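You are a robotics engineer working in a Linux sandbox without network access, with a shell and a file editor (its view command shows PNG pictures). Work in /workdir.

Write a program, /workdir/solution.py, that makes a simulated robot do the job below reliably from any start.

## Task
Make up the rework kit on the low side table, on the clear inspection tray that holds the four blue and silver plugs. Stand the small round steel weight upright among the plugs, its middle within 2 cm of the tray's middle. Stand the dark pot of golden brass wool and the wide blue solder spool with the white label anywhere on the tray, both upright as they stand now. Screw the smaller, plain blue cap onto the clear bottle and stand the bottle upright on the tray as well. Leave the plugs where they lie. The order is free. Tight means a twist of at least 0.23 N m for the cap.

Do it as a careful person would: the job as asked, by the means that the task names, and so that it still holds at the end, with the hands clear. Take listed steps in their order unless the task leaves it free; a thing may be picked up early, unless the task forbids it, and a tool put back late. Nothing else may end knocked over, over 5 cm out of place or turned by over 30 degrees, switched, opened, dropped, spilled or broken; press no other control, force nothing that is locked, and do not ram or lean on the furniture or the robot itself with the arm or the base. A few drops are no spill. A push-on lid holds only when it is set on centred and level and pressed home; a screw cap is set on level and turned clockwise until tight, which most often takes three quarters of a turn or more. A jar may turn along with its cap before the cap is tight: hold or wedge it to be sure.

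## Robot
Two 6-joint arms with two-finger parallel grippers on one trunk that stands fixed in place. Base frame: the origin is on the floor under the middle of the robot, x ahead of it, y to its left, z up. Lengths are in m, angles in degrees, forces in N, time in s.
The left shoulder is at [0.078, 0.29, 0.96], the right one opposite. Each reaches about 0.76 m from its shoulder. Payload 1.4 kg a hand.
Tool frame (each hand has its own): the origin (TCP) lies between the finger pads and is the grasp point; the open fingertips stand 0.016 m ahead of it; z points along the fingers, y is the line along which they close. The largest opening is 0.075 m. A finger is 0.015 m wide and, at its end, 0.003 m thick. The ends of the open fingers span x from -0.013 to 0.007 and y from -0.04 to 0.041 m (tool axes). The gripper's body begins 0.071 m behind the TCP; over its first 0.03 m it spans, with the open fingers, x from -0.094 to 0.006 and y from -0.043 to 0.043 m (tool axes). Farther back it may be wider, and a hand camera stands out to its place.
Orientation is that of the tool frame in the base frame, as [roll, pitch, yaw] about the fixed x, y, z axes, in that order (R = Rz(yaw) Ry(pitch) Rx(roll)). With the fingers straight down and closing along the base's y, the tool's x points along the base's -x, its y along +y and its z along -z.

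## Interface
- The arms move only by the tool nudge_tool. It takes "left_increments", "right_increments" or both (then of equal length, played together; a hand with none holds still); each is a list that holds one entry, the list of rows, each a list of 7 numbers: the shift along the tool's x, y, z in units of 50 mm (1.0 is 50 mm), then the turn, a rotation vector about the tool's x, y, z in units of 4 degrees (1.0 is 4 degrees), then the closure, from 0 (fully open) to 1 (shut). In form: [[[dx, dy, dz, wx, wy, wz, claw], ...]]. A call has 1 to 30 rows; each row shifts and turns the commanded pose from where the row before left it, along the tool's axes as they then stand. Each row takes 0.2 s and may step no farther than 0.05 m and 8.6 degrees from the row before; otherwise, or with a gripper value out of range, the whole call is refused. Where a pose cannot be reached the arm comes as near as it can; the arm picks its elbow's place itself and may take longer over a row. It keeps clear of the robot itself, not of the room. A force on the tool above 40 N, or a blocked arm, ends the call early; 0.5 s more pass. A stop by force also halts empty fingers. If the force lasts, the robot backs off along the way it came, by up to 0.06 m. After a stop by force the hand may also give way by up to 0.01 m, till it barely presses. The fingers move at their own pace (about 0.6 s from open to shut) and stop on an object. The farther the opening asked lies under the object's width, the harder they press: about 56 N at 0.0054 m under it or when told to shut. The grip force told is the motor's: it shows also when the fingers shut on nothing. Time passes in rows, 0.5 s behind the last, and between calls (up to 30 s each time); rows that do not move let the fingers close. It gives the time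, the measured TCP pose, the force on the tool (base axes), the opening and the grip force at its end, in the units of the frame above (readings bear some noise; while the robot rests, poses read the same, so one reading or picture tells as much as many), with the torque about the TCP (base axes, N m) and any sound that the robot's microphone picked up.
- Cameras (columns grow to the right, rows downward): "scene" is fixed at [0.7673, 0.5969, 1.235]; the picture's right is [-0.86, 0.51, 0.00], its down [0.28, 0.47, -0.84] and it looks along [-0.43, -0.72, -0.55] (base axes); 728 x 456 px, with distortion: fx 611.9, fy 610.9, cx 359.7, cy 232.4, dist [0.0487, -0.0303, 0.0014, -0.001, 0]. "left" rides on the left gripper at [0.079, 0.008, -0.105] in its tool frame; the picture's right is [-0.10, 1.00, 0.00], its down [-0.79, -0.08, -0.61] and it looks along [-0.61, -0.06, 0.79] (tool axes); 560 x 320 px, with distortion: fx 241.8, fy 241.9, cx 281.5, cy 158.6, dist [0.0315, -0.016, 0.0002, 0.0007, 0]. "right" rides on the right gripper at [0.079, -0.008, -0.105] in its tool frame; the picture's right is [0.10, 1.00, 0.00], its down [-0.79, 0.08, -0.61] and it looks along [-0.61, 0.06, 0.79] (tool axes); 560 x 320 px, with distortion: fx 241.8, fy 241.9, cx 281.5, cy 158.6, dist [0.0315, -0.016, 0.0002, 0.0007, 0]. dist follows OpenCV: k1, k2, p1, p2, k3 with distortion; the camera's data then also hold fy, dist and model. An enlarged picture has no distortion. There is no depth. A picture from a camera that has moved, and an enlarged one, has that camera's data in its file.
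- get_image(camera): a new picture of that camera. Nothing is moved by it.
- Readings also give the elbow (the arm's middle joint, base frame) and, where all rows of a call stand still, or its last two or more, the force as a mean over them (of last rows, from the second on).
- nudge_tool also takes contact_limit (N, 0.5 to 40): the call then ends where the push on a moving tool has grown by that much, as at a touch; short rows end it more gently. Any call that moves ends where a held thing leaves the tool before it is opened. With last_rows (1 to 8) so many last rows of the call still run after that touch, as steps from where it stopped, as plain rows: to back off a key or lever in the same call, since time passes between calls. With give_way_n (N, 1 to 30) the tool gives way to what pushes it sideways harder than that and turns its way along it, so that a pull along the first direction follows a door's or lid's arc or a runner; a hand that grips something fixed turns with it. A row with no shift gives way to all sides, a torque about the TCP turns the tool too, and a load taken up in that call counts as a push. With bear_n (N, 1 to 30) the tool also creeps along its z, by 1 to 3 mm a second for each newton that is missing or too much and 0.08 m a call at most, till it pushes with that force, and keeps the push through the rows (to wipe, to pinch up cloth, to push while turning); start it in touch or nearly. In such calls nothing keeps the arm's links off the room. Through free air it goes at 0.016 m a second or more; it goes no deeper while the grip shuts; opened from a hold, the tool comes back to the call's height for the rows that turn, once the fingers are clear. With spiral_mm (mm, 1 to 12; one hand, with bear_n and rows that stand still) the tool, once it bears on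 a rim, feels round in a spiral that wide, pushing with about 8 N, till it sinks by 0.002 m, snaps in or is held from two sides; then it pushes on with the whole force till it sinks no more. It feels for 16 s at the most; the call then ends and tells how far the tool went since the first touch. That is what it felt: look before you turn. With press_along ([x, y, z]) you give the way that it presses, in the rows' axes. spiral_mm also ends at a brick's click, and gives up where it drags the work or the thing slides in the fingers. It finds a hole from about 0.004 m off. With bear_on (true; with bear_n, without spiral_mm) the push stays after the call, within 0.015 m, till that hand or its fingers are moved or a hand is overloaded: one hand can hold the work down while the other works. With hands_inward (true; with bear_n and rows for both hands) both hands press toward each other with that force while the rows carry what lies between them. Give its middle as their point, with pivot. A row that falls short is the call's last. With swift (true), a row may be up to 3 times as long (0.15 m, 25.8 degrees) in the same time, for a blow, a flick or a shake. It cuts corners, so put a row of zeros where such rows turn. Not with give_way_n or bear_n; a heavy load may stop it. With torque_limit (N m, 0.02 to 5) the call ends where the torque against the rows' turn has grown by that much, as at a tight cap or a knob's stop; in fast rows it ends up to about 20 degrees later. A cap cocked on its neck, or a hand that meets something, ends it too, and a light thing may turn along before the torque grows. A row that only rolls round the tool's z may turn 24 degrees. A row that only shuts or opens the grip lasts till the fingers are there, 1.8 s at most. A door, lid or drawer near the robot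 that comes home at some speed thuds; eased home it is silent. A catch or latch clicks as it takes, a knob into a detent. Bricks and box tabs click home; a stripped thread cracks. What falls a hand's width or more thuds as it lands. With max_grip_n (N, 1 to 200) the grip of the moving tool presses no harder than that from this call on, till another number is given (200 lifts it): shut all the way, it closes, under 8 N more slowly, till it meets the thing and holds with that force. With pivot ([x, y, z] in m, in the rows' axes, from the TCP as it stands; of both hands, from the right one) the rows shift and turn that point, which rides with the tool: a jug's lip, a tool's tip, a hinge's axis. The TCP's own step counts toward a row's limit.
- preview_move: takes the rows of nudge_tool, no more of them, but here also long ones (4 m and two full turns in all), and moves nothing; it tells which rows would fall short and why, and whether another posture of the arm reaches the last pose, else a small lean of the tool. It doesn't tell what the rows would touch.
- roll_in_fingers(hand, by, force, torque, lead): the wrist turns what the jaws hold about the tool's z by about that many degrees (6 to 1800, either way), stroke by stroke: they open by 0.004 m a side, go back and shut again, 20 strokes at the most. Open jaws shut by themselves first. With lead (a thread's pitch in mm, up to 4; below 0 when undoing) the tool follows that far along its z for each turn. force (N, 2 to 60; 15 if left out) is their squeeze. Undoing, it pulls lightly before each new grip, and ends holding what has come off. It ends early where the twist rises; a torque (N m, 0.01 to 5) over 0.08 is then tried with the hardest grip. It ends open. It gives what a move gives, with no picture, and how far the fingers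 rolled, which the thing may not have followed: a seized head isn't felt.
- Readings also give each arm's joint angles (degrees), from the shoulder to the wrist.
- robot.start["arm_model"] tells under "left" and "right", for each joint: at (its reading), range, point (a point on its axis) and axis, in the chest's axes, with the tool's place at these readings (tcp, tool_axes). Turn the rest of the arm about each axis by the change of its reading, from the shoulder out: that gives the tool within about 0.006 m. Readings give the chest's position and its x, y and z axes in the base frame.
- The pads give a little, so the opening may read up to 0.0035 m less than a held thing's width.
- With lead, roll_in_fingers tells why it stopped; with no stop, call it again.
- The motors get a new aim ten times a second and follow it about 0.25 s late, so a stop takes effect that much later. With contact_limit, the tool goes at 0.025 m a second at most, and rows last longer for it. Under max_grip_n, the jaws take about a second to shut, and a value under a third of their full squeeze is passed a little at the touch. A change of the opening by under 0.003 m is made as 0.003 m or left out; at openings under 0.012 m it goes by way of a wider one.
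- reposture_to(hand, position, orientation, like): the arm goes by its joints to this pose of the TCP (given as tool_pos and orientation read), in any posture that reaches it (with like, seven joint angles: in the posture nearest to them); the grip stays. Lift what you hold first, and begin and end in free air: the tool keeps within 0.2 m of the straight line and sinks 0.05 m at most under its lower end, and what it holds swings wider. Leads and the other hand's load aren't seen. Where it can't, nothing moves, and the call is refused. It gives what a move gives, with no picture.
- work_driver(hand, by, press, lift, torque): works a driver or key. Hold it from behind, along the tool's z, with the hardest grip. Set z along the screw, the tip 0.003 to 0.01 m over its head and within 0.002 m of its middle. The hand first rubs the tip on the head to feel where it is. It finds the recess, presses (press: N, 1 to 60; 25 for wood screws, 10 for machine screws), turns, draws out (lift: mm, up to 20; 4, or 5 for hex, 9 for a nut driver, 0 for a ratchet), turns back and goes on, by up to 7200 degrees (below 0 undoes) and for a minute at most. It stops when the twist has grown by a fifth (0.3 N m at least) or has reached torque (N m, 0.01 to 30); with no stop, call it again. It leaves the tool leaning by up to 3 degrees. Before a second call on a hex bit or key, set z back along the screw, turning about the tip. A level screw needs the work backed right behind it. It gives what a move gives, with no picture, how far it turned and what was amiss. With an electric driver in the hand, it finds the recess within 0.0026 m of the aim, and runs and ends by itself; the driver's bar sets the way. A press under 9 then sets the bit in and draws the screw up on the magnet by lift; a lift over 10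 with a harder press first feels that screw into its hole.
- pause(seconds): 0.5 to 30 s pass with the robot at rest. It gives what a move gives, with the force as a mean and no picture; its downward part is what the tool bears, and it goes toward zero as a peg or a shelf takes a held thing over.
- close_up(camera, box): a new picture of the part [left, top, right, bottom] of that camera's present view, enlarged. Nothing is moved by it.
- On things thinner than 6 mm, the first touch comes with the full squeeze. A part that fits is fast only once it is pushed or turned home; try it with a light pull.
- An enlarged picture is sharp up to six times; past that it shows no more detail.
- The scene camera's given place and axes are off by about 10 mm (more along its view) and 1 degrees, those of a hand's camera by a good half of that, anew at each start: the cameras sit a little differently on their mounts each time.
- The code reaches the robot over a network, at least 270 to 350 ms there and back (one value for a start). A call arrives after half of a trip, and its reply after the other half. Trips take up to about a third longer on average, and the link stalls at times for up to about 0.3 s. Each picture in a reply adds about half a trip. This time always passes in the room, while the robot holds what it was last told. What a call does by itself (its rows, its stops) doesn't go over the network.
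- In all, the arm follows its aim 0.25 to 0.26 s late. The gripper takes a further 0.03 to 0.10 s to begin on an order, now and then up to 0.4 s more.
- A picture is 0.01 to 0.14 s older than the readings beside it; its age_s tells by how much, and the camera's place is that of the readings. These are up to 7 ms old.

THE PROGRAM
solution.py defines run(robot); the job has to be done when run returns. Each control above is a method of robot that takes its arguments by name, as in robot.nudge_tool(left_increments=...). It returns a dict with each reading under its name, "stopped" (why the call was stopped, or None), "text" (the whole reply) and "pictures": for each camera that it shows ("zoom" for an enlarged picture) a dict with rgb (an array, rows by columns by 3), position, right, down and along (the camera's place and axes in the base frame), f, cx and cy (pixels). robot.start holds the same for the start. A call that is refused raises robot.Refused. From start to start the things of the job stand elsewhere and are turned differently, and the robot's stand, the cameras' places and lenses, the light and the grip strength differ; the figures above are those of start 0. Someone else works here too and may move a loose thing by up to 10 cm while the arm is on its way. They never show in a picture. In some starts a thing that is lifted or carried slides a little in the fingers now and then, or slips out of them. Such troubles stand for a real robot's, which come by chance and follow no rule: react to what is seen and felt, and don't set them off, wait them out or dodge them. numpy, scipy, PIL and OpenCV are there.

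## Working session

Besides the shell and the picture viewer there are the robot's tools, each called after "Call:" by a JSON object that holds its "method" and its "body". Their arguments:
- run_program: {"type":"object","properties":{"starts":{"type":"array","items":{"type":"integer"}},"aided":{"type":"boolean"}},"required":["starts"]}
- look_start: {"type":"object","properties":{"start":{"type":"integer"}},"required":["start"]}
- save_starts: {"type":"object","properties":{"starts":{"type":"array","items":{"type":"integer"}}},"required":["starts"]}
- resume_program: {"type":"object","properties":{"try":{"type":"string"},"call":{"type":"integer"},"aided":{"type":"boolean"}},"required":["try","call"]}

Start 0 reads:
time: 0.0
left_tool_pos: [0.3006, 0.1472, 0.9944]
left_orientation: [179.8, 0.3, 179.8]
left_contact_force: [0.0, 0.4, 0.7]
left_moment: [-0.01, -0.01, 0.01]
left_grip_width: 0.075
left_grasp_force: 0.1
left_joint angles: [28.4, 11.1, 0.0, 89.1, 79.6, 90.4, 28.2]
left_elbow: [0.1218, 0.2659, 1.219]
right_tool_pos: [0.26, -0.0827, 0.9908]
right_orientation: [179.5, 0.0, -179.9]
right_contact_force: [0.2, 0.2, 0.4]
right_moment: [0.01, 0.01, -0.01]
right_grip_width: 0.075
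right_grasp_force: 0.0
right_joint angles: [41.5, 11.6, 0.0, 89.3, 78.7, 89.6, 41.4]
right_elbow: [0.115, -0.251, 1.219]
chest position: [0.0002, 0.0001, 0.9599]
chest axes: [[1.0, 0.0, 0.0], [0.0, 1.0, 0.0], [0.0, 0.0, 1.0]]
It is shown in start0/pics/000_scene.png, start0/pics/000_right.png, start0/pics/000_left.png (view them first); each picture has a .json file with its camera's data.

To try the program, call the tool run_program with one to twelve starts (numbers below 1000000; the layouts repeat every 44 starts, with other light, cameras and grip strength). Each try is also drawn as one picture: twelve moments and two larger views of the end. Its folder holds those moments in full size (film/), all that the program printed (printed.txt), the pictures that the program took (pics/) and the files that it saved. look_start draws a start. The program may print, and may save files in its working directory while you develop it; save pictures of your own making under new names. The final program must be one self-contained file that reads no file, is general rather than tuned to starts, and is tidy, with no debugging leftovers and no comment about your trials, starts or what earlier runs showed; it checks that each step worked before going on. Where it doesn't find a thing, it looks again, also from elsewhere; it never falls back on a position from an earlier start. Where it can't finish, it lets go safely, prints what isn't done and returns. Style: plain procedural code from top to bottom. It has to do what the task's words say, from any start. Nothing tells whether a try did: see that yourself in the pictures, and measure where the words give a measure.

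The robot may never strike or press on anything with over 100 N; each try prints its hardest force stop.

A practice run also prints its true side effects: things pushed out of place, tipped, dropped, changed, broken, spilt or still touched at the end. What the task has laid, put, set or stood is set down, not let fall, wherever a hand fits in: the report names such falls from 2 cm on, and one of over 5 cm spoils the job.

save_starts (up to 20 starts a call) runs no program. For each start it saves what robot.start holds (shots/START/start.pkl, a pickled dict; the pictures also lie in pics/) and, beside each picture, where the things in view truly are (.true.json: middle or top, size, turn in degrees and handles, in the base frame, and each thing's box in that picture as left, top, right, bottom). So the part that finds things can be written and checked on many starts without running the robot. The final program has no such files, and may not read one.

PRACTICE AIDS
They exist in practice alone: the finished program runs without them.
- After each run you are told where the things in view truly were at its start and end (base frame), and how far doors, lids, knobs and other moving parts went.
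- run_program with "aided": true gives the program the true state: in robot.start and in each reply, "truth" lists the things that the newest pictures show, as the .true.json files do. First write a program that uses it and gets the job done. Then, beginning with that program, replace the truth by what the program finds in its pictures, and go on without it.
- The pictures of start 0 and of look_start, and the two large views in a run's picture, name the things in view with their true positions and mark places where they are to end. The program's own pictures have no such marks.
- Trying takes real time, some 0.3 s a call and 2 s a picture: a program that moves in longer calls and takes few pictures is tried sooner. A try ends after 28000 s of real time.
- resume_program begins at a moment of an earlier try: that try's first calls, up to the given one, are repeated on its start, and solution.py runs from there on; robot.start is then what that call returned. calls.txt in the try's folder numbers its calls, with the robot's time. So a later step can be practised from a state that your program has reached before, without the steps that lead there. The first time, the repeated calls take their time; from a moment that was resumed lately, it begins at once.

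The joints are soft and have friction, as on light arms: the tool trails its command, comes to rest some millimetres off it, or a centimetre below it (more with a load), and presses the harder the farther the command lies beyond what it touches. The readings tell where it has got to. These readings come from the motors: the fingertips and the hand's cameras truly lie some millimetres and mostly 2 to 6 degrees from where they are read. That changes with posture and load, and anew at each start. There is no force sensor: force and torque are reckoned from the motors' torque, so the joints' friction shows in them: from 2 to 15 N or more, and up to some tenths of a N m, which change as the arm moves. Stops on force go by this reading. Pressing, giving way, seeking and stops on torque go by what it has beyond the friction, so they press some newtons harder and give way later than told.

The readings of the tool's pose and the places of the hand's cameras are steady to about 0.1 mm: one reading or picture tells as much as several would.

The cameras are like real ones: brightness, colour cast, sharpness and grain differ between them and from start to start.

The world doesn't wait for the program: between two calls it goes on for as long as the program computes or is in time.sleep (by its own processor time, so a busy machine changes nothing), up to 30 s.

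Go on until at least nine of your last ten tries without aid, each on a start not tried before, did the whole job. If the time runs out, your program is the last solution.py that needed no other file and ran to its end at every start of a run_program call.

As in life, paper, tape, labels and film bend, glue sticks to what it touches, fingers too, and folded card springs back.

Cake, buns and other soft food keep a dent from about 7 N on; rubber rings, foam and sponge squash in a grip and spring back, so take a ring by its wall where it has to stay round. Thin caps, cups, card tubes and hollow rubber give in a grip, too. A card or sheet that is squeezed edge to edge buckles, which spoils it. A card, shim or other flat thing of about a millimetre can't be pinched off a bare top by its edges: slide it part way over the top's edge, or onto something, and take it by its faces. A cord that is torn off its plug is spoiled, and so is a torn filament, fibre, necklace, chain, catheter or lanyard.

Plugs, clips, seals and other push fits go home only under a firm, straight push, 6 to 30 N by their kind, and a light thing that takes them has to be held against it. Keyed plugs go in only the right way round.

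```bash
cd /workdir; ls -laR . | head -50; cat start0/pics/*.json; nproc; python3 -c "import cv2, scipy, numpy; print(cv2.__version__, scipy.__version__, numpy.__version__)"
```

```text
.:
total 16
drwxr-xr-x  4 agent agent 4096 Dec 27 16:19 .
drwxr-xr-x 22 root  root  4096 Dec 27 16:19 ..
drwxr-xr-x  2 agent agent 4096 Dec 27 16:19 pics
drwxr-xr-x  3 agent agent 4096 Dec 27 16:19 start0

./pics:
total 8
drwxr-xr-x 2 agent agent 4096 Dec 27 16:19 .
drwxr-xr-x 4 agent agent 4096 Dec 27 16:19 ..

./start0:
total 12
drwxr-xr-x 3 agent agent 4096 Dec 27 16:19 .
drwxr-xr-x 4 agent agent 4096 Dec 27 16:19 ..
drwxr-xr-x 2 agent agent 4096 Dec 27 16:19 pics

./start0/pics:
total 892
drwxr-xr-x 2 agent agent   4096 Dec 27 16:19 .
drwxr-xr-x 3 agent agent   4096 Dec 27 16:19 ..
-rw-r--r-- 1 agent agent    276 Jan  1  1970 000_left.json
-rw-r--r-- 1 agent agent 239640 Jan  1  1970 000_left.png
-rw-r--r-- 1 agent agent    275 Jan  1  1970 000_right.json
-rw-r--r-- 1 agent agent 214441 Jan  1  1970 000_right.png
-rw-r--r-- 1 agent agent    274 Jan  1  1970 000_scene.json
-rw-r--r-- 1 agent agent 431305 Jan  1  1970 000_scene.png
{"position": [0.2205, 0.1545, 1.0986], "right": [0.1019, 0.9948, 0.0053], "down": [0.7835, -0.0835, 0.6158], "along": [0.6131, -0.0586, -0.7879], "f": 241.8, "cx": 281.5, "cy": 158.6, "fy": 241.9, "dist": [0.0315, -0.016, 0.0002, 0.0007, 0], "model": "radial", "age_s": 0.043}{"position": [0.1805, -0.0912, 1.0954], "right": [-0.0973, 0.9952, 0.0095], "down": [0.787, 0.0711, 0.6128], "along": [0.6093, 0.0671, -0.7902], "f": 241.8, "cx": 281.5, "cy": 158.6, "fy": 241.9, "dist": [0.0315, -0.016, 0.0002, 0.0007, 0], "model": "radial", "age_s": 0.042}{"position": [0.7673, 0.5969, 1.235], "right": [-0.8581, 0.5134, 0.0], "down": [0.2818, 0.471, -0.8359], "along": [-0.4292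, -0.7173, -0.5489], "f": 611.9, "cx": 359.7, "cy": 232.4, "fy": 610.9, "dist": [0.0487, -0.0303, 0.0014, -0.001, 0], "model": "radial", "age_s": 0.096}2
4.12.0 1.16.1 2.3.5
```

View /workdir/start0/pics/000_scene.png

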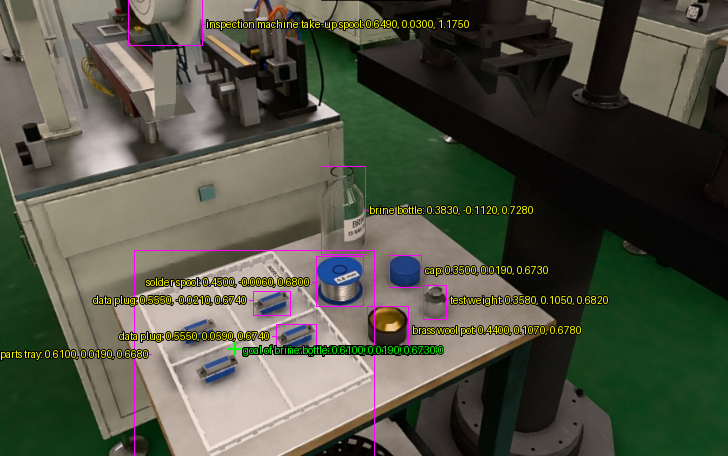

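View /workdir/start0/pics/000_right.png

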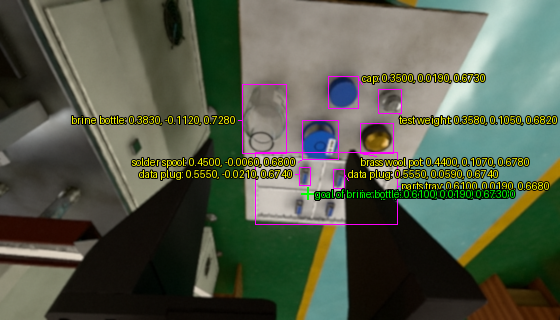

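View /workdir/start0/pics/000_left.png

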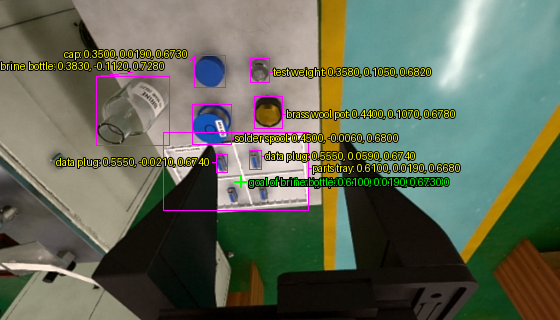

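Call:
{"method": "save_starts", "body": {"starts": [0,1,2,3,4,5,6,7,8,9,10,11,12,13,14,15,16,17,18,19]}}

```text
shots/0: start.pkl, pics/000_scene.true.json, pics/000_right.true.json, pics/000_left.true.json
shots/1: start.pkl, pics/000_scene.true.json, pics/000_right.true.json, pics/000_left.true.json
shots/2: start.pkl, pics/000_scene.true.json, pics/000_right.true.json, pics/000_left.true.json
shots/3: start.pkl, pics/000_scene.true.json, pics/000_right.true.json, pics/000_left.true.json
shots/4: start.pkl, pics/000_scene.true.json, pics/000_right.true.json, pics/000_left.true.json
shots/5: start.pkl, pics/000_scene.true.json, pics/000_right.true.json, pics/000_left.true.json
shots/6: start.pkl, pics/000_scene.true.json, pics/000_right.true.json, pics/000_left.true.json
shots/7: start.pkl, pics/000_scene.true.json, pics/000_right.true.json, pics/000_left.true.json
shots/8: start.pkl, pics/000_scene.true.json, pics/000_right.true.json, pics/000_left.true.json
shots/9: start.pkl, pics/000_scene.true.json, pics/000_right.true.json, pics/000_left.true.json
shots/10: start.pkl, pics/000_scene.true.json, pics/000_right.true.json, pics/000_left.true.json
shots/11: start.pkl, pics/000_scene.true.json, pics/000_right.true.json, pics/000_left.true.json
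shots/12: start.pkl, pics/000_scene.true.json, pics/000_right.true.json, pics/000_left.true.json
shots/13: start.pkl, pics/000_scene.true.json, pics/000_right.true.json, pics/000_left.true.json
shots/14: start.pkl, pics/000_scene.true.json, pics/000_right.true.json, pics/000_left.true.json
shots/15: start.pkl, pics/000_scene.true.json, pics/000_right.true.json, pics/000_left.true.json
shots/16: start.pkl, pics/000_scene.true.json, pics/000_right.true.json, pics/000_left.true.json
shots/17: start.pkl, pics/000_scene.true.json, pics/000_right.true.json, pics/000_left.true.json
shots/18: start.pkl, pics/000_scene.true.json, pics/000_right.true.json, pics/000_left.true.json
shots/19: start.pkl, pics/000_scene.true.json, pics/000_right.true.json, pics/000_left.true.json
```

Call:
{"method": "save_starts", "body": {"starts": [20,21,22,23,24,25,26,27,28,29,30,31]}}

```text
shots/20: start.pkl, pics/000_scene.true.json, pics/000_right.true.json, pics/000_left.true.json
shots/21: start.pkl, pics/000_scene.true.json, pics/000_right.true.json, pics/000_left.true.json
shots/22: start.pkl, pics/000_scene.true.json, pics/000_right.true.json, pics/000_left.true.json
shots/23: start.pkl, pics/000_scene.true.json, pics/000_right.true.json, pics/000_left.true.json
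shots/24: start.pkl, pics/000_scene.true.json, pics/000_right.true.json, pics/000_left.true.json
shots/25: start.pkl, pics/000_scene.true.json, pics/000_right.true.json, pics/000_left.true.json
shots/26: start.pkl, pics/000_scene.true.json, pics/000_right.true.json, pics/000_left.true.json
shots/27: start.pkl, pics/000_scene.true.json, pics/000_right.true.json, pics/000_left.true.json
shots/28: start.pkl, pics/000_scene.true.json, pics/000_right.true.json, pics/000_left.true.json
shots/29: start.pkl, pics/000_scene.true.json, pics/000_right.true.json, pics/000_left.true.json
shots/30: start.pkl, pics/000_scene.true.json, pics/000_right.true.json, pics/000_left.true.json
shots/31: start.pkl, pics/000_scene.true.json, pics/000_right.true.json, pics/000_left.true.json
```

```bash
cd /workdir; ls -R shots/0; cat shots/0/pics/000_scene.true.json; echo; python3 -c "
import pickle
d=pickle.load(open('shots/0/start.pkl','rb'))
for k,v in d.items():
    if k=='pictures':
        for c,p in v.items():
            print(c,{a:(b if a!='rgb' else b.shape) for a,b in p.items()})
    else: print(k,':',v)
"
```

```text
shots/0:
pics
start.pkl

shots/0/pics:
000_left.json
000_left.png
000_left.true.json
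000_right.json
000_right.png
000_right.true.json
000_scene.json
000_scene.png
000_scene.true.json
{"time_s": 0.0, "things": [{"name": "test weight", "centre": [0.358, 0.105, 0.682], "size": [0.032, 0.032, 0.044], "yaw": -55.0, "tilt": 0, "foot_top_z": [0.66, 0.704], "box": [423, 285, 446, 319]}, {"name": "parts tray", "centre": [0.61, 0.019, 0.668], "size": [0.302, 0.212, 0.016], "yaw": 90.0, "tilt": 0, "foot_top_z": [0.66, 0.676], "box": [134, 250, 374, 458]}, {"name": "brass wool pot", "centre": [0.44, 0.107, 0.678], "size": [0.056, 0.056, 0.037], "yaw": -159.0, "tilt": 0, "foot_top_z": [0.66, 0.697], "box": [367, 306, 408, 348]}, {"name": "solder spool", "centre": [0.45, -0.006, 0.68], "size": [0.068, 0.068, 0.04], "yaw": 180.0, "tilt": 0, "foot_top_z": [0.66, 0.7], "box": [316, 256, 363, 306]}, {"name": "brine bottle", "centre": [0.383, -0.112, 0.728], "size": [0.07, 0.07, 0.136], "yaw": -158.0, "tilt": 0, "foot_top_z": [0.66, 0.796], "box": [321, 166, 365, 254]}, {"name": "cap", "centre": [0.35, 0.019, 0.673], "size": [0.047, 0.047, 0.026], "yaw": 90.0, "tilt": 0, "foot_top_z": [0.66, 0.686], "box": [389, 255, 421, 287]}, {"name": "inspection machine take-up spool", "centre": [0.649, 0.03, 1.175], "moves": "turns", "axis": [1.0, 0.0, 0.0], "pivot": [0.635, 0.03, 1.175], "now": 0.0, "shut_open": [0.0, 360.0], "box": [128, -1, 202, 45]}, {"name": "data plug", "centre": [0.555, 0.059, 0.674], "size": [0.05, 0.019, 0.02], "yaw": 180.0, "tilt": 0, "foot_top_z": [0.664, 0.684], "box": [276, 324, 316, 349]}, {"name": "data plug", "centre": [0.555, -0.021, 0.674], "size": [0.05, 0.019, 0.02], "yaw": 180.0, "tilt": 0, "foot_top_z": [0.664, 0.684], "box": [253, 291, 290, 315]}]}
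stopped : None
text : time: 0.0
left_tool_pos: [0.3006, 0.1472, 0.9944]
left_orientation: [179.8, 0.3, 179.8]
left_contact_force: [0.0, 0.4, 0.7]
left_moment: [-0.01, -0.01, 0.01]
left_grip_width: 0.075
left_grasp_force: 0.1
left_joint angles: [28.4, 11.1, 0.0, 89.1, 79.6, 90.4, 28.2]
left_elbow: [0.1218, 0.2659, 1.219]
right_tool_pos: [0.26, -0.0827, 0.9908]
right_orientation: [179.5, 0.0, -179.9]
right_contact_force: [0.2, 0.2, 0.4]
right_moment: [0.01, 0.01, -0.01]
right_grip_width: 0.075
right_grasp_force: 0.0
right_joint angles: [41.5, 11.6, 0.0, 89.3, 78.7, 89.6, 41.4]
right_elbow: [0.115, -0.251, 1.219]
chest position: [0.0002, 0.0001, 0.9599]
chest axes: [[1.0, 0.0, 0.0], [0.0, 1.0, 0.0], [0.0, 0.0, 1.0]]
time : 0.0
left_tool_pos : [0.3006, 0.1472, 0.9944]
left_orientation : [179.8, 0.3, 179.8]
left_contact_force : [0.0, 0.4, 0.7]
left_moment : [-0.01, -0.01, 0.01]
left_grip_width : 0.075
left_grasp_force : 0.1
left_joint angles : [28.4, 11.1, 0.0, 89.1, 79.6, 90.4, 28.2]
left_elbow : [0.1218, 0.2659, 1.219]
right_tool_pos : [0.26, -0.0827, 0.9908]
right_orientation : [179.5, 0.0, -179.9]
right_contact_force : [0.2, 0.2, 0.4]
right_moment : [0.01, 0.01, -0.01]
right_grip_width : 0.075
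right_grasp_force : 0.0
right_joint angles : [41.5, 11.6, 0.0, 89.3, 78.7, 89.6, 41.4]
right_elbow : [0.115, -0.251, 1.219]
chest position : [0.0002, 0.0001, 0.9599]
chest axes : [[1.0, 0.0, 0.0], [0.0, 1.0, 0.0], [0.0, 0.0, 1.0]]
scene {'position': array([0.7673, 0.5969, 1.235 ]), 'right': array([-0.8581,  0.5134,  0.    ]), 'down': array([ 0.2818,  0.471 , -0.8359]), 'along': array([-0.4292, -0.7173, -0.5489]), 'f': 611.9, 'cx': 359.7, 'cy': 232.4, 'fy': 610.9, 'dist': array([ 0.0487, -0.0303,  0.0014, -0.001 ,  0.    ]), 'model': 'radial', 'age_s': 0.096, 'rgb': (456, 728, 3)}
right {'position': array([ 0.1805, -0.0912,  1.0954]), 'right': array([-0.0973,  0.9952,  0.0095]), 'down': array([0.787 , 0.0711, 0.6128]), 'along': array([ 0.6093,  0.0671, -0.7902]), 'f': 241.8, 'cx': 281.5, 'cy': 158.6, 'fy': 241.9, 'dist': array([ 0.0315, -0.016 ,  0.0002,  0.0007,  0.    ]), 'model': 'radial', 'age_s': 0.042, 'rgb': (320, 560, 3)}
left {'position': array([0.2205, 0.1545, 1.0986]), 'right': array([0.1019, 0.9948, 0.0053]), 'down': array([ 0.7835, -0.0835,  0.6158]), 'along': array([ 0.6131, -0.0586, -0.7879]), 'f': 241.8, 'cx': 281.5, 'cy': 158.6, 'fy': 241.9, 'dist': array([ 0.0315, -0.016 ,  0.0002,  0.0007,  0.    ]), 'model': 'radial', 'age_s': 0.043, 'rgb': (320, 560, 3)}
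arm_model : {'left': {'at': [28.45, 11.08, 0.0, 89.12, 79.64, 90.36, 28.25], 'range': [[-148.0, 173.0], [-88.0, 118.0], [0.0, 0.0], [2.0, 175.0], [-88.0, 88.0], [2.0, 178.0], [-118.0, 118.0]], 'point': [[0.06, 0.3, -0.0409], [0.0776, 0.2905, 0.0], [0.0776, 0.2905, 0.0], [0.1222, 0.2663, 0.2591], [0.3435, 0.1464, 0.2747], [0.3785, 0.1275, 0.2008], [0.3439, 0.1464, 0.1654]], 'axis': [[0.0, 0.0, -1.0], [0.4764, 0.8792, 0.0], [0.0, 0.0, 0.0], [0.4764, 0.8792, 0.0], [0.4764, 0.8792, 0.0], [0.8792, -0.4764, 0.0028], [-0.0054, -0.0043, 1.0]], 'slides': [False, False, False, False, False, False, False], 'tcp': [0.3006, 0.1471, 0.0342], 'tool_axes': [[-1.0, 0.0035, -0.0054], [0.0035, 1.0, 0.0043], [0.0054, 0.0043, -1.0]]}, 'right': {'at': [41.49, 11.62, 0.0, 89.29, 78.72, 89.63, 41.43], 'range': [[-148.0, 173.0], [-88.0, 118.0], [0.0, 0.0], [2.0, 175.0], [-88.0, 88.0], [2.0, 178.0], [-118.0, 118.0]], 'point': [[0.06, -0.3, -0.0409], [0.075, -0.2867, 0.0], [0.075, -0.2867, 0.0], [0.1148, -0.2515, 0.2586], [0.3035, -0.0846, 0.2711], [0.3335, -0.0581, 0.1974], [0.3039, -0.084, 0.1618]], 'axis': [[0.0, 0.0, 1.0], [-0.6626, 0.749, 0.0], [0.0, 0.0, 0.0], [-0.6626, 0.749, 0.0], [-0.6626, 0.749, 0.0], [-0.749, -0.6625, -0.0064], [0.0006, 0.0091, -1.0]], 'slides': [False, False, False, False, False, False, False], 'tcp': [0.26, -0.0828, 0.0308], 'tool_axes': [[-1.0, -0.0012, -0.0006], [-0.0012, 1.0, 0.0091], [0.0006, 0.0091, -1.0]]}}
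```

Call:
{"method": "save_starts", "body": {"starts": [32,33,34,35,36,37,38,39,40,41,42,43]}}

```text
shots/32: start.pkl, pics/000_scene.true.json, pics/000_right.true.json, pics/000_left.true.json
shots/33: start.pkl, pics/000_scene.true.json, pics/000_right.true.json, pics/000_left.true.json
shots/34: start.pkl, pics/000_scene.true.json, pics/000_right.true.json, pics/000_left.true.json
shots/35: start.pkl, pics/000_scene.true.json, pics/000_right.true.json, pics/000_left.true.json
shots/36: start.pkl, pics/000_scene.true.json, pics/000_right.true.json, pics/000_left.true.json
shots/37: start.pkl, pics/000_scene.true.json, pics/000_right.true.json, pics/000_left.true.json
shots/38: start.pkl, pics/000_scene.true.json, pics/000_right.true.json, pics/000_left.true.json
shots/39: start.pkl, pics/000_scene.true.json, pics/000_right.true.json, pics/000_left.true.json
shots/40: start.pkl, pics/000_scene.true.json, pics/000_right.true.json, pics/000_left.true.json
shots/41: start.pkl, pics/000_scene.true.json, pics/000_right.true.json, pics/000_left.true.json
shots/42: start.pkl, pics/000_scene.true.json, pics/000_right.true.json, pics/000_left.true.json
shots/43: start.pkl, pics/000_scene.true.json, pics/000_right.true.json, pics/000_left.true.json
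```

```bash
cd /workdir; cat > summ.py <<'E'
import json,pickle,sys,glob,os
for s in sorted(int(x) for x in os.listdir('shots')):
    th={}
    plugs=set()
    for c in ['scene','left','right']:
        for t in json.load(open(f'shots/{s}/pics/000_{c}.true.json'))['things']:
            if t['name']=='data plug': plugs.add((tuple(t['centre']),t['yaw']))
            else: th[t['name']]=t
    d=pickle.load(open(f'shots/{s}/start.pkl','rb'))
    print(s, d['left_tool_pos'],d['right_tool_pos'],d['chest position'],d['pictures']['scene']['position'],d['pictures']['scene']['along'])
    for n,t in th.items(): print('    ',n,t.get('centre'),t.get('size'),t.get('yaw'),t.get('foot_top_z'))
    print('    ',sorted(plugs))
E
python3 summ.py | head -220
```

```text
0 [0.3006, 0.1472, 0.9944] [0.26, -0.0827, 0.9908] [0.0002, 0.0001, 0.9599] [0.7673 0.5969 1.235 ] [-0.4292 -0.7173 -0.5489]
     test weight [0.358, 0.105, 0.682] [0.032, 0.032, 0.044] -55.0 [0.66, 0.704]
     parts tray [0.61, 0.019, 0.668] [0.302, 0.212, 0.016] 90.0 [0.66, 0.676]
     brass wool pot [0.44, 0.107, 0.678] [0.056, 0.056, 0.037] -159.0 [0.66, 0.697]
     solder spool [0.45, -0.006, 0.68] [0.068, 0.068, 0.04] 180.0 [0.66, 0.7]
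     brine bottle [0.383, -0.112, 0.728] [0.07, 0.07, 0.136] -158.0 [0.66, 0.796]
     cap [0.35, 0.019, 0.673] [0.047, 0.047, 0.026] 90.0 [0.66, 0.686]
     inspection machine take-up spool [0.649, 0.03, 1.175] None None None
     [((0.555, -0.021, 0.674), 180.0), ((0.555, 0.059, 0.674), 180.0)]
1 [0.3107, 0.1242, 0.982] [0.3639, -0.1494, 0.909] [0.0001, 0.0, 0.9599] [0.6111 0.783  1.651 ] [-0.1821 -0.6726 -0.7172]
     test weight [0.35, 0.065, 0.682] [0.032, 0.032, 0.044] -3.0 [0.66, 0.704]
     parts tray [0.641, -0.03, 0.668] [0.302, 0.212, 0.016] 90.0 [0.66, 0.676]
     brass wool pot [0.476, 0.071, 0.678] [0.056, 0.056, 0.037] 119.0 [0.66, 0.697]
     solder spool [0.471, -0.035, 0.68] [0.068, 0.068, 0.04] -76.0 [0.66, 0.7]
     brine bottle [0.392, -0.168, 0.728] [0.07, 0.07, 0.136] -152.0 [0.66, 0.796]
     cap [0.381, -0.03, 0.673] [0.047, 0.047, 0.026] 90.0 [0.66, 0.686]
     [((0.586, -0.07, 0.674), 180.0), ((0.586, 0.01, 0.674), 180.0), ((0.696, -0.07, 0.674), -180.0), ((0.696, 0.01, 0.674), 180.0)]
2 [0.3186, 0.0949, 0.9785] [0.3628, -0.219, 0.946] [0.0001, 0.0002, 0.96] [0.523  0.5513 1.4022] [-0.1698 -0.6722 -0.7207]
     test weight [0.357, 0.089, 0.682] [0.032, 0.032, 0.044] 146.0 [0.66, 0.704]
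     parts tray [0.653, -0.03, 0.668] [0.302, 0.212, 0.016] 90.0 [0.66, 0.676]
     brass wool pot [0.448, 0.098, 0.678] [0.056, 0.056, 0.037] -93.0 [0.66, 0.697]
     solder spool [0.483, -0.041, 0.68] [0.068, 0.068, 0.04] 163.0 [0.66, 0.7]
     brine bottle [0.457, -0.158, 0.728] [0.07, 0.07, 0.136] -34.0 [0.66, 0.796]
     cap [0.393, -0.03, 0.673] [0.047, 0.047, 0.026] 90.0 [0.66, 0.686]
     [((0.598, -0.07, 0.674), 180.0), ((0.598, 0.01, 0.674), 180.0)]
3 [0.2873, 0.1727, 0.9858] [0.3023, -0.1409, 0.9875] [0.0001, 0.0001, 0.96] [ 0.958  -0.155   1.4359] [-0.5946  0.29   -0.7499]
     test weight [0.382, -0.069, 0.682] [0.032, 0.032, 0.044] -138.0 [0.66, 0.704]
     parts tray [0.529, 0.229, 0.668] [0.302, 0.212, 0.016] 173.0 [0.66, 0.676]
     brass wool pot [0.465, 0.051, 0.678] [0.056, 0.056, 0.037] -53.0 [0.66, 0.697]
     solder spool [0.618, 0.016, 0.68] [0.068, 0.068, 0.04] -92.0 [0.66, 0.7]
     brine bottle [0.646, -0.11, 0.728] [0.07, 0.07, 0.136] 2.0 [0.66, 0.796]
     inspection machine take-up spool [0.42, 0.349, 1.175] None None None
     cap [0.53, -0.065, 0.673] [0.047, 0.047, 0.026] 180.0 [0.66, 0.686]
     [((0.483, 0.179, 0.674), -97.0), ((0.496, 0.288, 0.674), -97.0), ((0.563, 0.17, 0.674), -97.0), ((0.575, 0.279, 0.674), -97.0)]
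4 [0.3062, 0.1349, 0.9984] [0.2591, -0.0839, 1.0062] [-0.0, -0.0, 0.9601] [ 0.2864 -0.6022  1.3715] [ 0.1856  0.7405 -0.6459]
     test weight [0.44, 0.131, 0.682] [0.032, 0.032, 0.044] -13.0 [0.66, 0.704]
     parts tray [0.71, -0.002, 0.668] [0.302, 0.212, 0.016] 90.0 [0.66, 0.676]
     brass wool pot [0.519, 0.144, 0.678] [0.056, 0.056, 0.037] -174.0 [0.66, 0.697]
     solder spool [0.544, 0.054, 0.68] [0.068, 0.068, 0.04] -146.0 [0.66, 0.7]
     brine bottle [0.428, -0.142, 0.728] [0.07, 0.07, 0.136] -48.0 [0.66, 0.796]
     cap [0.45, -0.002, 0.673] [0.047, 0.047, 0.026] 90.0 [0.66, 0.686]
     []
5 [0.2675, 0.0577, 0.9088] [0.3078, -0.2465, 0.945] [0.0, -0.0001, 0.9601] [ 0.8678 -0.5371  1.3772] [-0.4444  0.5881 -0.6757]
     test weight [0.413, -0.089, 0.682] [0.032, 0.032, 0.044] 78.0 [0.66, 0.704]
     parts tray [0.59, 0.087, 0.668] [0.302, 0.212, 0.016] -168.0 [0.66, 0.676]
     brass wool pot [0.477, -0.211, 0.678] [0.056, 0.056, 0.037] -169.0 [0.66, 0.697]
     solder spool [0.601, -0.116, 0.68] [0.068, 0.068, 0.04] 18.0 [0.66, 0.7]
     brine bottle [0.721, -0.205, 0.728] [0.07, 0.07, 0.136] 131.0 [0.66, 0.796]
     inspection machine take-up spool [0.47, -0.001, 1.175] None None None
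     cap [0.58, -0.208, 0.673] [0.047, 0.047, 0.026] 180.0 [0.66, 0.686]
     [((0.54, 0.133, 0.674), -78.0), ((0.562, 0.025, 0.674), -78.0), ((0.618, 0.149, 0.674), -78.0), ((0.64, 0.041, 0.674), -78.0)]
6 [0.2735, 0.0292, 0.9021] [0.3042, -0.2505, 0.961] [-0.0003, -0.0, 0.96] [ 1.1557 -0.09    1.2902] [-0.7611 -0.0295 -0.648 ]
     test weight [0.346, -0.062, 0.682] [0.032, 0.032, 0.044] -27.0 [0.66, 0.704]
     parts tray [0.634, 0.026, 0.668] [0.302, 0.212, 0.016] 135.0 [0.66, 0.676]
     brass wool pot [0.45, -0.059, 0.678] [0.056, 0.056, 0.037] -38.0 [0.66, 0.697]
     solder spool [0.539, -0.105, 0.68] [0.068, 0.068, 0.04] -135.0 [0.66, 0.7]
     brine bottle [0.517, -0.288, 0.728] [0.07, 0.07, 0.136] -123.0 [0.66, 0.796]
     cap [0.45, -0.158, 0.673] [0.047, 0.047, 0.026] 135.0 [0.66, 0.686]
     inspection machine take-up spool [0.473, 0.021, 1.175] None None None
     [((0.567, 0.016, 0.674), -135.0), ((0.624, -0.041, 0.674), -135.0), ((0.645, 0.093, 0.674), -135.0)]
7 [0.2598, 0.0886, 1.0142] [0.3026, -0.1351, 1.0054] [-0.0001, 0.0001, 0.9601] [0.624  0.6284 1.4174] [-0.1503 -0.7024 -0.6957]
     test weight [0.39, -0.006, 0.682] [0.032, 0.032, 0.044] -170.0 [0.66, 0.704]
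     parts tray [0.668, 0.124, 0.668] [0.302, 0.212, 0.016] 129.0 [0.66, 0.676]
     brass wool pot [0.466, 0.043, 0.678] [0.056, 0.056, 0.037] -70.0 [0.66, 0.697]
     solder spool [0.602, -0.065, 0.68] [0.068, 0.068, 0.04] -33.0 [0.66, 0.7]
     brine bottle [0.65, -0.158, 0.728] [0.07, 0.07, 0.136] 115.0 [0.66, 0.796]
     inspection machine take-up spool [0.544, 0.091, 1.175] None None None
     cap [0.486, -0.122, 0.673] [0.047, 0.047, 0.026] 135.0 [0.66, 0.686]
     []
8 [0.3076, 0.1306, 0.9889] [0.3157, -0.1047, 0.9506] [0.0001, 0.0001, 0.9601] [0.7877 0.5757 1.3694] [-0.3915 -0.6431 -0.6582]
     test weight [0.447, 0.186, 0.682] [0.032, 0.032, 0.044] 31.0 [0.66, 0.704]
     parts tray [0.629, 0.014, 0.668] [0.302, 0.212, 0.016] 100.0 [0.66, 0.676]
     brass wool pot [0.351, 0.113, 0.678] [0.056, 0.056, 0.037] 67.0 [0.66, 0.697]
     solder spool [0.45, 0.005, 0.68] [0.068, 0.068, 0.04] -180.0 [0.66, 0.7]
     brine bottle [0.383, -0.089, 0.728] [0.07, 0.07, 0.136] -12.0 [0.66, 0.796]
     cap [0.35, 0.03, 0.673] [0.047, 0.047, 0.026] 90.0 [0.66, 0.686]
     inspection machine take-up spool [0.649, 0.08, 1.175] None None None
     [((0.568, 0.044, 0.674), -170.0), ((0.582, -0.035, 0.674), -170.0)]
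9 [0.3598, 0.4732, 0.9535] [0.3472, -0.1848, 0.9582] [-0.0001, -0.0, 0.96] [ 0.1426 -0.6696  1.2946] [ 0.3914  0.7234 -0.5688]
     test weight [0.467, 0.072, 0.682] [0.032, 0.032, 0.044] -45.0 [0.66, 0.704]
     parts tray [0.677, -0.052, 0.668] [0.302, 0.212, 0.016] 85.0 [0.66, 0.676]
     brass wool pot [0.5, -0.023, 0.678] [0.056, 0.056, 0.037] -12.0 [0.66, 0.697]
     solder spool [0.466, -0.105, 0.68] [0.068, 0.068, 0.04] 180.0 [0.66, 0.7]
     brine bottle [0.321, -0.212, 0.728] [0.07, 0.07, 0.136] -96.0 [0.66, 0.796]
     cap [0.366, -0.08, 0.673] [0.047, 0.047, 0.026] 90.0 [0.66, 0.686]
     [((0.618, -0.087, 0.674), 175.0), ((0.626, -0.007, 0.674), 175.0)]
10 [0.3392, 0.5067, 0.9511] [0.3538, -0.1739, 0.9552] [0.0, -0.0001, 0.96] [0.9573 0.5067 1.5621] [-0.4563 -0.539  -0.708 ]
     test weight [0.444, 0.056, 0.682] [0.032, 0.032, 0.044] 91.0 [0.66, 0.704]
     parts tray [0.663, -0.029, 0.668] [0.302, 0.212, 0.016] 84.0 [0.66, 0.676]
     brass wool pot [0.369, 0.087, 0.678] [0.056, 0.056, 0.037] -117.0 [0.66, 0.697]
     solder spool [0.432, -0.045, 0.68] [0.068, 0.068, 0.04] -117.0 [0.66, 0.7]
     brine bottle [0.334, -0.111, 0.728] [0.07, 0.07, 0.136] -176.0 [0.66, 0.796]
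     cap [0.35, -0.036, 0.673] [0.047, 0.047, 0.026] 90.0 [0.66, 0.686]
     inspection machine take-up spool [0.649, 0.03, 1.175] None None None
     [((0.604, -0.063, 0.674), 174.0), ((0.612, 0.016, 0.674), 174.0)]
11 [0.2579, 0.0912, 1.0002] [0.2893, -0.1654, 1.0162] [0.0001, -0.0, 0.9602] [1.0152 0.099  1.3315] [-0.7775 -0.1326 -0.6147]
     test weight [0.321, -0.157, 0.682] [0.032, 0.032, 0.044] -75.0 [0.66, 0.704]
     parts tray [0.48, 0.149, 0.668] [0.302, 0.212, 0.016] 180.0 [0.66, 0.676]
     brass wool pot [0.425, -0.037, 0.678] [0.056, 0.056, 0.037] 85.0 [0.66, 0.697]
     solder spool [0.505, -0.011, 0.68] [0.068, 0.068, 0.04] -90.0 [0.66, 0.7]
     brine bottle [0.614, -0.105, 0.728] [0.07, 0.07, 0.136] 14.0 [0.66, 0.796]
     inspection machine take-up spool [0.37, 0.299, 1.175] None None None
     cap [0.48, -0.111, 0.673] [0.047, 0.047, 0.026] 180.0 [0.66, 0.686]
     [((0.44, 0.094, 0.674), -90.0), ((0.44, 0.204, 0.674), -90.0), ((0.52, 0.094, 0.674), -90.0), ((0.52, 0.204, 0.674), -90.0)]
12 [0.3106, 0.1176, 0.9528] [0.3063, -0.133, 1.0098] [-0.0, -0.0001, 0.96] [0.9299 0.2948 1.5083] [-0.498  -0.2603 -0.8272]
     test weight [0.397, -0.09, 0.682] [0.032, 0.032, 0.044] -84.0 [0.66, 0.704]
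     parts tray [0.545, 0.221, 0.668] [0.302, 0.212, 0.016] -164.0 [0.66, 0.676]
     brass wool pot [0.386, 0.005, 0.678] [0.056, 0.056, 0.037] -72.0 [0.66, 0.697]
     solder spool [0.555, 0.027, 0.68] [0.068, 0.068, 0.04] -90.0 [0.66, 0.7]
     brine bottle [0.628, -0.081, 0.728] [0.07, 0.07, 0.136] 86.0 [0.66, 0.796]
     inspection machine take-up spool [0.42, 0.349, 1.175] None None None
     cap [0.53, -0.073, 0.673] [0.047, 0.047, 0.026] 180.0 [0.66, 0.686]
     [((0.491, 0.263, 0.674), -74.0), ((0.522, 0.157, 0.674), -74.0), ((0.568, 0.285, 0.674), -74.0), ((0.599, 0.179, 0.674), -74.0)]
13 [0.3257, 0.0811, 0.909] [0.3195, -0.2312, 0.9682] [-0.0002, 0.0, 0.9598] [1.1642 0.0741 1.314 ] [-0.7267 -0.1504 -0.6703]
     test weight [0.467, -0.006, 0.682] [0.032, 0.032, 0.044] 158.0 [0.66, 0.704]
     parts tray [0.663, 0.054, 0.668] [0.302, 0.212, 0.016] 135.0 [0.66, 0.676]
     brass wool pot [0.413, -0.082, 0.678] [0.056, 0.056, 0.037] -154.0 [0.66, 0.697]
     solder spool [0.545, -0.071, 0.68] [0.068, 0.068, 0.04] 141.0 [0.66, 0.7]
     brine bottle [0.581, -0.194, 0.728] [0.07, 0.07, 0.136] 180.0 [0.66, 0.796]
     inspection machine take-up spool [0.544, 0.091, 1.175] None None None
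     cap [0.479, -0.129, 0.673] [0.047, 0.047, 0.026] 135.0 [0.66, 0.686]
     [((0.595, 0.044, 0.674), -135.0), ((0.652, -0.013, 0.674), -135.0), ((0.673, 0.122, 0.674), -135.0)]
14 [0.3182, 0.0967, 0.9505] [0.3627, -0.1554, 0.9515] [0.0001, 0.0, 0.9602] [0.9221 0.4255 1.3088] [-0.603  -0.533  -0.5935]
     test weight [0.352, 0.137, 0.682] [0.032, 0.032, 0.044] -67.0 [0.66, 0.704]
     parts tray [0.618, -0.03, 0.668] [0.302, 0.212, 0.016] 90.0 [0.66, 0.676]
     brass wool pot [0.411, 0.052, 0.678] [0.056, 0.056, 0.037] 48.0 [0.66, 0.697]
     solder spool [0.458, -0.055, 0.68] [0.068, 0.068, 0.04] 180.0 [0.66, 0.7]
     brine bottle [0.35, -0.152, 0.728] [0.07, 0.07, 0.136] -123.0 [0.66, 0.796]
     cap [0.358, -0.03, 0.673] [0.047, 0.047, 0.026] 90.0 [0.66, 0.686]
     [((0.563, -0.07, 0.674), 180.0), ((0.563, 0.01, 0.674), 180.0), ((0.673, -0.07, 0.674), -180.0)]
15 [0.3304, 0.0425, 0.9101] [0.3763, -0.2805, 0.9304] [0.0001, -0.0, 0.9601] [ 0.7309 -0.5519  1.4739] [-0.3334  0.4924 -0.804 ]
     test weight [0.44, 0.031, 0.682] [0.032, 0.032, 0.044] -96.0 [0.66, 0.704]
     parts tray [0.66, -0.116, 0.668] [0.302, 0.212, 0.016] 90.0 [0.66, 0.676]
     brass wool pot [0.407, -0.041, 0.678] [0.056, 0.056, 0.037] 52.0 [0.66, 0.697]
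     solder spool [0.5, -0.141, 0.68] [0.068, 0.068, 0.04] 180.0 [0.66, 0.7]
     brine bottle [0.393, -0.2, 0.728] [0.07, 0.07, 0.136] -60.0 [0.66, 0.796]
     cap [0.4, -0.116, 0.673] [0.047, 0.047, 0.026] 90.0 [0.66, 0.686]
     [((0.605, -0.156, 0.674), -180.0), ((0.605, -0.076, 0.674), -180.0), ((0.715, -0.156, 0.674), -180.0)]
16 [0.3157, 0.11, 0.9341] [0.2924, -0.1616, 0.9864] [0.0, -0.0, 0.9599] [1.1361 0.0197 1.3032] [-0.7689 -0.1272 -0.6266]
     test weight [0.487, 0.025, 0.682] [0.032, 0.032, 0.044] 113.0 [0.66, 0.704]
     parts tray [0.665, -0.08, 0.668] [0.302, 0.212, 0.016] 90.0 [0.66, 0.676]
     brass wool pot [0.419, 0.016, 0.678] [0.056, 0.056, 0.037] 93.0 [0.66, 0.697]
     solder spool [0.506, -0.071, 0.68] [0.068, 0.068, 0.04] 15.0 [0.66, 0.7]
     brine bottle [0.506, -0.217, 0.728] [0.07, 0.07, 0.136] -81.0 [0.66, 0.796]
     cap [0.405, -0.08, 0.673] [0.047, 0.047, 0.026] 90.0 [0.66, 0.686]
     inspection machine take-up spool [0.599, 0.03, 1.175] None None None
     [((0.61, -0.12, 0.674), -180.0), ((0.61, -0.04, 0.674), -180.0)]
17 [0.2611, 0.4602, 0.9933] [0.3151, -0.1126, 0.9404] [0.0001, -0.0001, 0.96] [0.8799 0.7474 1.324 ] [-0.5174 -0.6694 -0.5331]
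     test weight [0.434, 0.141, 0.682] [0.032, 0.032, 0.044] 60.0 [0.66, 0.704]
     parts tray [0.66, 0.022, 0.668] [0.302, 0.212, 0.016] 90.0 [0.66, 0.676]
     brass wool pot [0.49, 0.072, 0.678] [0.056, 0.056, 0.037] 180.0 [0.66, 0.697]
     solder spool [0.494, -0.043, 0.68] [0.068, 0.068, 0.04] 177.0 [0.66, 0.7]
     brine bottle [0.397, -0.123, 0.728] [0.07, 0.07, 0.136] 22.0 [0.66, 0.796]
     cap [0.4, 0.022, 0.673] [0.047, 0.047, 0.026] 90.0 [0.66, 0.686]
     [((0.605, -0.018, 0.674), 180.0), ((0.605, 0.062, 0.674), 180.0)]
18 [0.2678, 0.0683, 0.9818] [0.3503, -0.1793, 0.9088] [-0.0003, 0.0001, 0.9599] [ 1.0055 -0.1093  1.3963] [-0.6666  0.2217 -0.7117]
     test weight [0.393, -0.061, 0.682] [0.032, 0.032, 0.044] 74.0 [0.66, 0.704]
     parts tray [0.53, 0.153, 0.668] [0.302, 0.212, 0.016] 180.0 [0.66, 0.676]
     brass wool pot [0.455, -0.158, 0.678] [0.056, 0.056, 0.037] -17.0 [0.66, 0.697]
     solder spool [0.555, -0.007, 0.68] [0.068, 0.068, 0.04] -90.0 [0.66, 0.7]
     brine bottle [0.657, -0.086, 0.728] [0.07, 0.07, 0.136] 29.0 [0.66, 0.796]
     cap [0.53, -0.107, 0.673] [0.047, 0.047, 0.026] 180.0 [0.66, 0.686]
     [((0.49, 0.098, 0.674), -90.0), ((0.49, 0.208, 0.674), -90.0), ((0.57, 0.098, 0.674), -90.0)]
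19 [0.2756, 0.4463, 0.9927] [0.3944, -0.2578, 0.9083] [-0.0, -0.0001, 0.96] [0.5224 0.8418 1.3088] [-0.0205 -0.8671 -0.4977]
     test weight [0.553, 0.131, 0.682] [0.032, 0.032, 0.044] 32.0 [0.66, 0.704]
     parts tray [0.699, -0.03, 0.668] [0.302, 0.212, 0.016] 90.0 [0.66, 0.676]
     brass wool pot [0.472, 0.047, 0.678] [0.056, 0.056, 0.037] 59.0 [0.66, 0.697]
     solder spool [0.542, -0.107, 0.68] [0.068, 0.068, 0.04] 93.0 [0.66, 0.7]
     brine bottle [0.424, -0.169, 0.728] [0.07, 0.07, 0.136] 130.0 [0.66, 0.796]
     cap [0.439, -0.03, 0.673] [0.047, 0.047, 0.026] 90.0 [0.66, 0.686]
     [((0.644, -0.07, 0.674), 180.0), ((0.644, 0.01, 0.674), 180.0)]
20 [0.2925, 0.4096, 0.9522] [0.3373, -0.2053, 0.9783] [-0.0, -0.0, 0.96] [ 0.5827 -0.5895  1.5326] [-0.0631  0.5747 -0.8159]
     test weight [0.489, -0.018, 0.682] [0.032, 0.032, 0.044] 66.0 [0.66, 0.704]
     parts tray [0.69, 0.023, 0.668] [0.302, 0.212, 0.016] 124.0 [0.66, 0.676]
     brass wool pot [0.419, -0.082, 0.678] [0.056, 0.056, 0.037] 53.0 [0.66, 0.697]
     solder spool [0.54, -0.134, 0.68] [0.068, 0.068, 0.04] -114.0 [0.66, 0.7]
     brine bottle [0.519, -0.313, 0.728] [0.07, 0.07, 0.136] -132.0 [0.66, 0.796]
     cap [0.485, -0.202, 0.673] [0.047, 0.047, 0.026] 135.0 [0.66, 0.686]
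     []
21 [0.355, 0.4897, 0.9371] [0.3578, -0.252, 0.9506] [0.0, -0.0, 0.9601] [1.1758 0.4961 1.2971] [-0.7653 -0.4207 -0.4872]
     test weight [0.432, 0.133, 0.682] [0.032, 0.032, 0.044] -39.0 [0.66, 0.704]
     parts tray [0.669, -0.059, 0.668] [0.302, 0.212, 0.016] 87.0 [0.66, 0.676]
     brass wool pot [0.474, -0.05, 0.678] [0.056, 0.056, 0.037] 81.0 [0.66, 0.697]
     solder spool [0.366, -0.109, 0.68] [0.068, 0.068, 0.04] -88.0 [0.66, 0.7]
     brine bottle [0.497, -0.166, 0.728] [0.07, 0.07, 0.136] -109.0 [0.66, 0.796]
     cap [0.388, -0.03, 0.673] [0.047, 0.047, 0.026] 90.0 [0.66, 0.686]
     [((0.612, -0.096, 0.674), 177.0), ((0.616, -0.016, 0.674), 177.0)]
22 [0.3461, 0.1926, 0.9091] [0.2953, -0.1552, 0.9849] [-0.0003, 0.0, 0.9602] [0.9121 0.4675 1.8188] [-0.3801 -0.4348 -0.8164]
     test weight [0.32, 0.154, 0.682] [0.032, 0.032, 0.044] -17.0 [0.66, 0.704]
     parts tray [0.612, -0.001, 0.668] [0.302, 0.212, 0.016] 92.0 [0.66, 0.676]
     brass wool pot [0.441, 0.122, 0.678] [0.056, 0.056, 0.037] -62.0 [0.66, 0.697]
     solder spool [0.45, -0.016, 0.68] [0.068, 0.068, 0.04] 180.0 [0.66, 0.7]
     brine bottle [0.385, -0.114, 0.728] [0.07, 0.07, 0.136] -161.0 [0.66, 0.796]
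     cap [0.35, 0.009, 0.673] [0.047, 0.047, 0.026] 90.0 [0.66, 0.686]
     inspection machine take-up spool [0.649, -0.02, 1.175] None None None
     [((0.555, 0.037, 0.674), -178.0), ((0.559, -0.043, 0.674), -178.0), ((0.665, 0.041, 0.674), -178.0)]
23 [0.3778, 0.1146, 0.9096] [0.311, -0.1222, 0.9987] [-0.0002, -0.0, 0.9602] [ 0.2765 -0.5697  1.364 ] [ 0.1813  0.7422 -0.6451]
     test weight [0.406, 0.068, 0.682] [0.032, 0.032, 0.044] -137.0 [0.66, 0.704]
     parts tray [0.643, 0.105, 0.668] [0.302, 0.212, 0.016] 135.0 [0.66, 0.676]
     brass wool pot [0.485, 0.042, 0.678] [0.056, 0.056, 0.037] 22.0 [0.66, 0.697]
     solder spool [0.547, -0.025, 0.68] [0.068, 0.068, 0.04] -135.0 [0.66, 0.7]
     brine bottle [0.539, -0.164, 0.728] [0.07, 0.07, 0.136] 93.0 [0.66, 0.796]
     cap [0.459, -0.078, 0.673] [0.047, 0.047, 0.026] 135.0 [0.66, 0.686]
     [((0.576, 0.095, 0.674), -135.0), ((0.632, 0.038, 0.674), -135.0), ((0.653, 0.173, 0.674), -135.0), ((0.71, 0.116, 0.674), -135.0)]
24 [0.3229, 0.0801, 0.9096] [0.3155, -0.2385, 0.9324] [-0.0, 0.0001, 0.9599] [ 1.2358 -0.4538  1.6094] [-0.6954  0.333  -0.6369]
     test weight [0.332, -0.103, 0.682] [0.032, 0.032, 0.044] -77.0 [0.66, 0.704]
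     parts tray [0.621, 0.03, 0.668] [0.302, 0.212, 0.016] 135.0 [0.66, 0.676]
     brass wool pot [0.469, -0.049, 0.678] [0.056, 0.056, 0.037] -135.0 [0.66, 0.697]
     solder spool [0.525, -0.101, 0.68] [0.068, 0.068, 0.04] -135.0 [0.66, 0.7]
     brine bottle [0.51, -0.24, 0.728] [0.07, 0.07, 0.136] 168.0 [0.66, 0.796]
     cap [0.437, -0.154, 0.673] [0.047, 0.047, 0.026] 135.0 [0.66, 0.686]
     inspection machine take-up spool [0.473, 0.233, 1.175] None None None
     [((0.554, 0.019, 0.674), -135.0), ((0.61, -0.037, 0.674), -135.0), ((0.631, 0.097, 0.674), -135.0), ((0.688, 0.04, 0.674), -135.0)]
25 [0.2928, 0.1626, 0.9896] [0.2531, -0.1015, 1.0108] [0.0001, 0.0001, 0.96] [ 0.8302 -0.5408  1.3239] [-0.4623  0.5882 -0.6635]
     test weight [0.392, 0.17, 0.682] [0.032, 0.032, 0.044] 15.0 [0.66, 0.704]
     parts tray [0.64, 0.002, 0.668] [0.302, 0.212, 0.016] 84.0 [0.66, 0.676]
     brass wool pot [0.422, 0.09, 0.678] [0.056, 0.056, 0.037] 97.0 [0.66, 0.697]
     solder spool [0.459, -0.005, 0.68] [0.068, 0.068, 0.04] 180.0 [0.66, 0.7]
     brine bottle [0.436, -0.11, 0.728] [0.07, 0.07, 0.136] -14.0 [0.66, 0.796]
     cap [0.359, 0.02, 0.673] [0.047, 0.047, 0.026] 90.0 [0.66, 0.686]
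```

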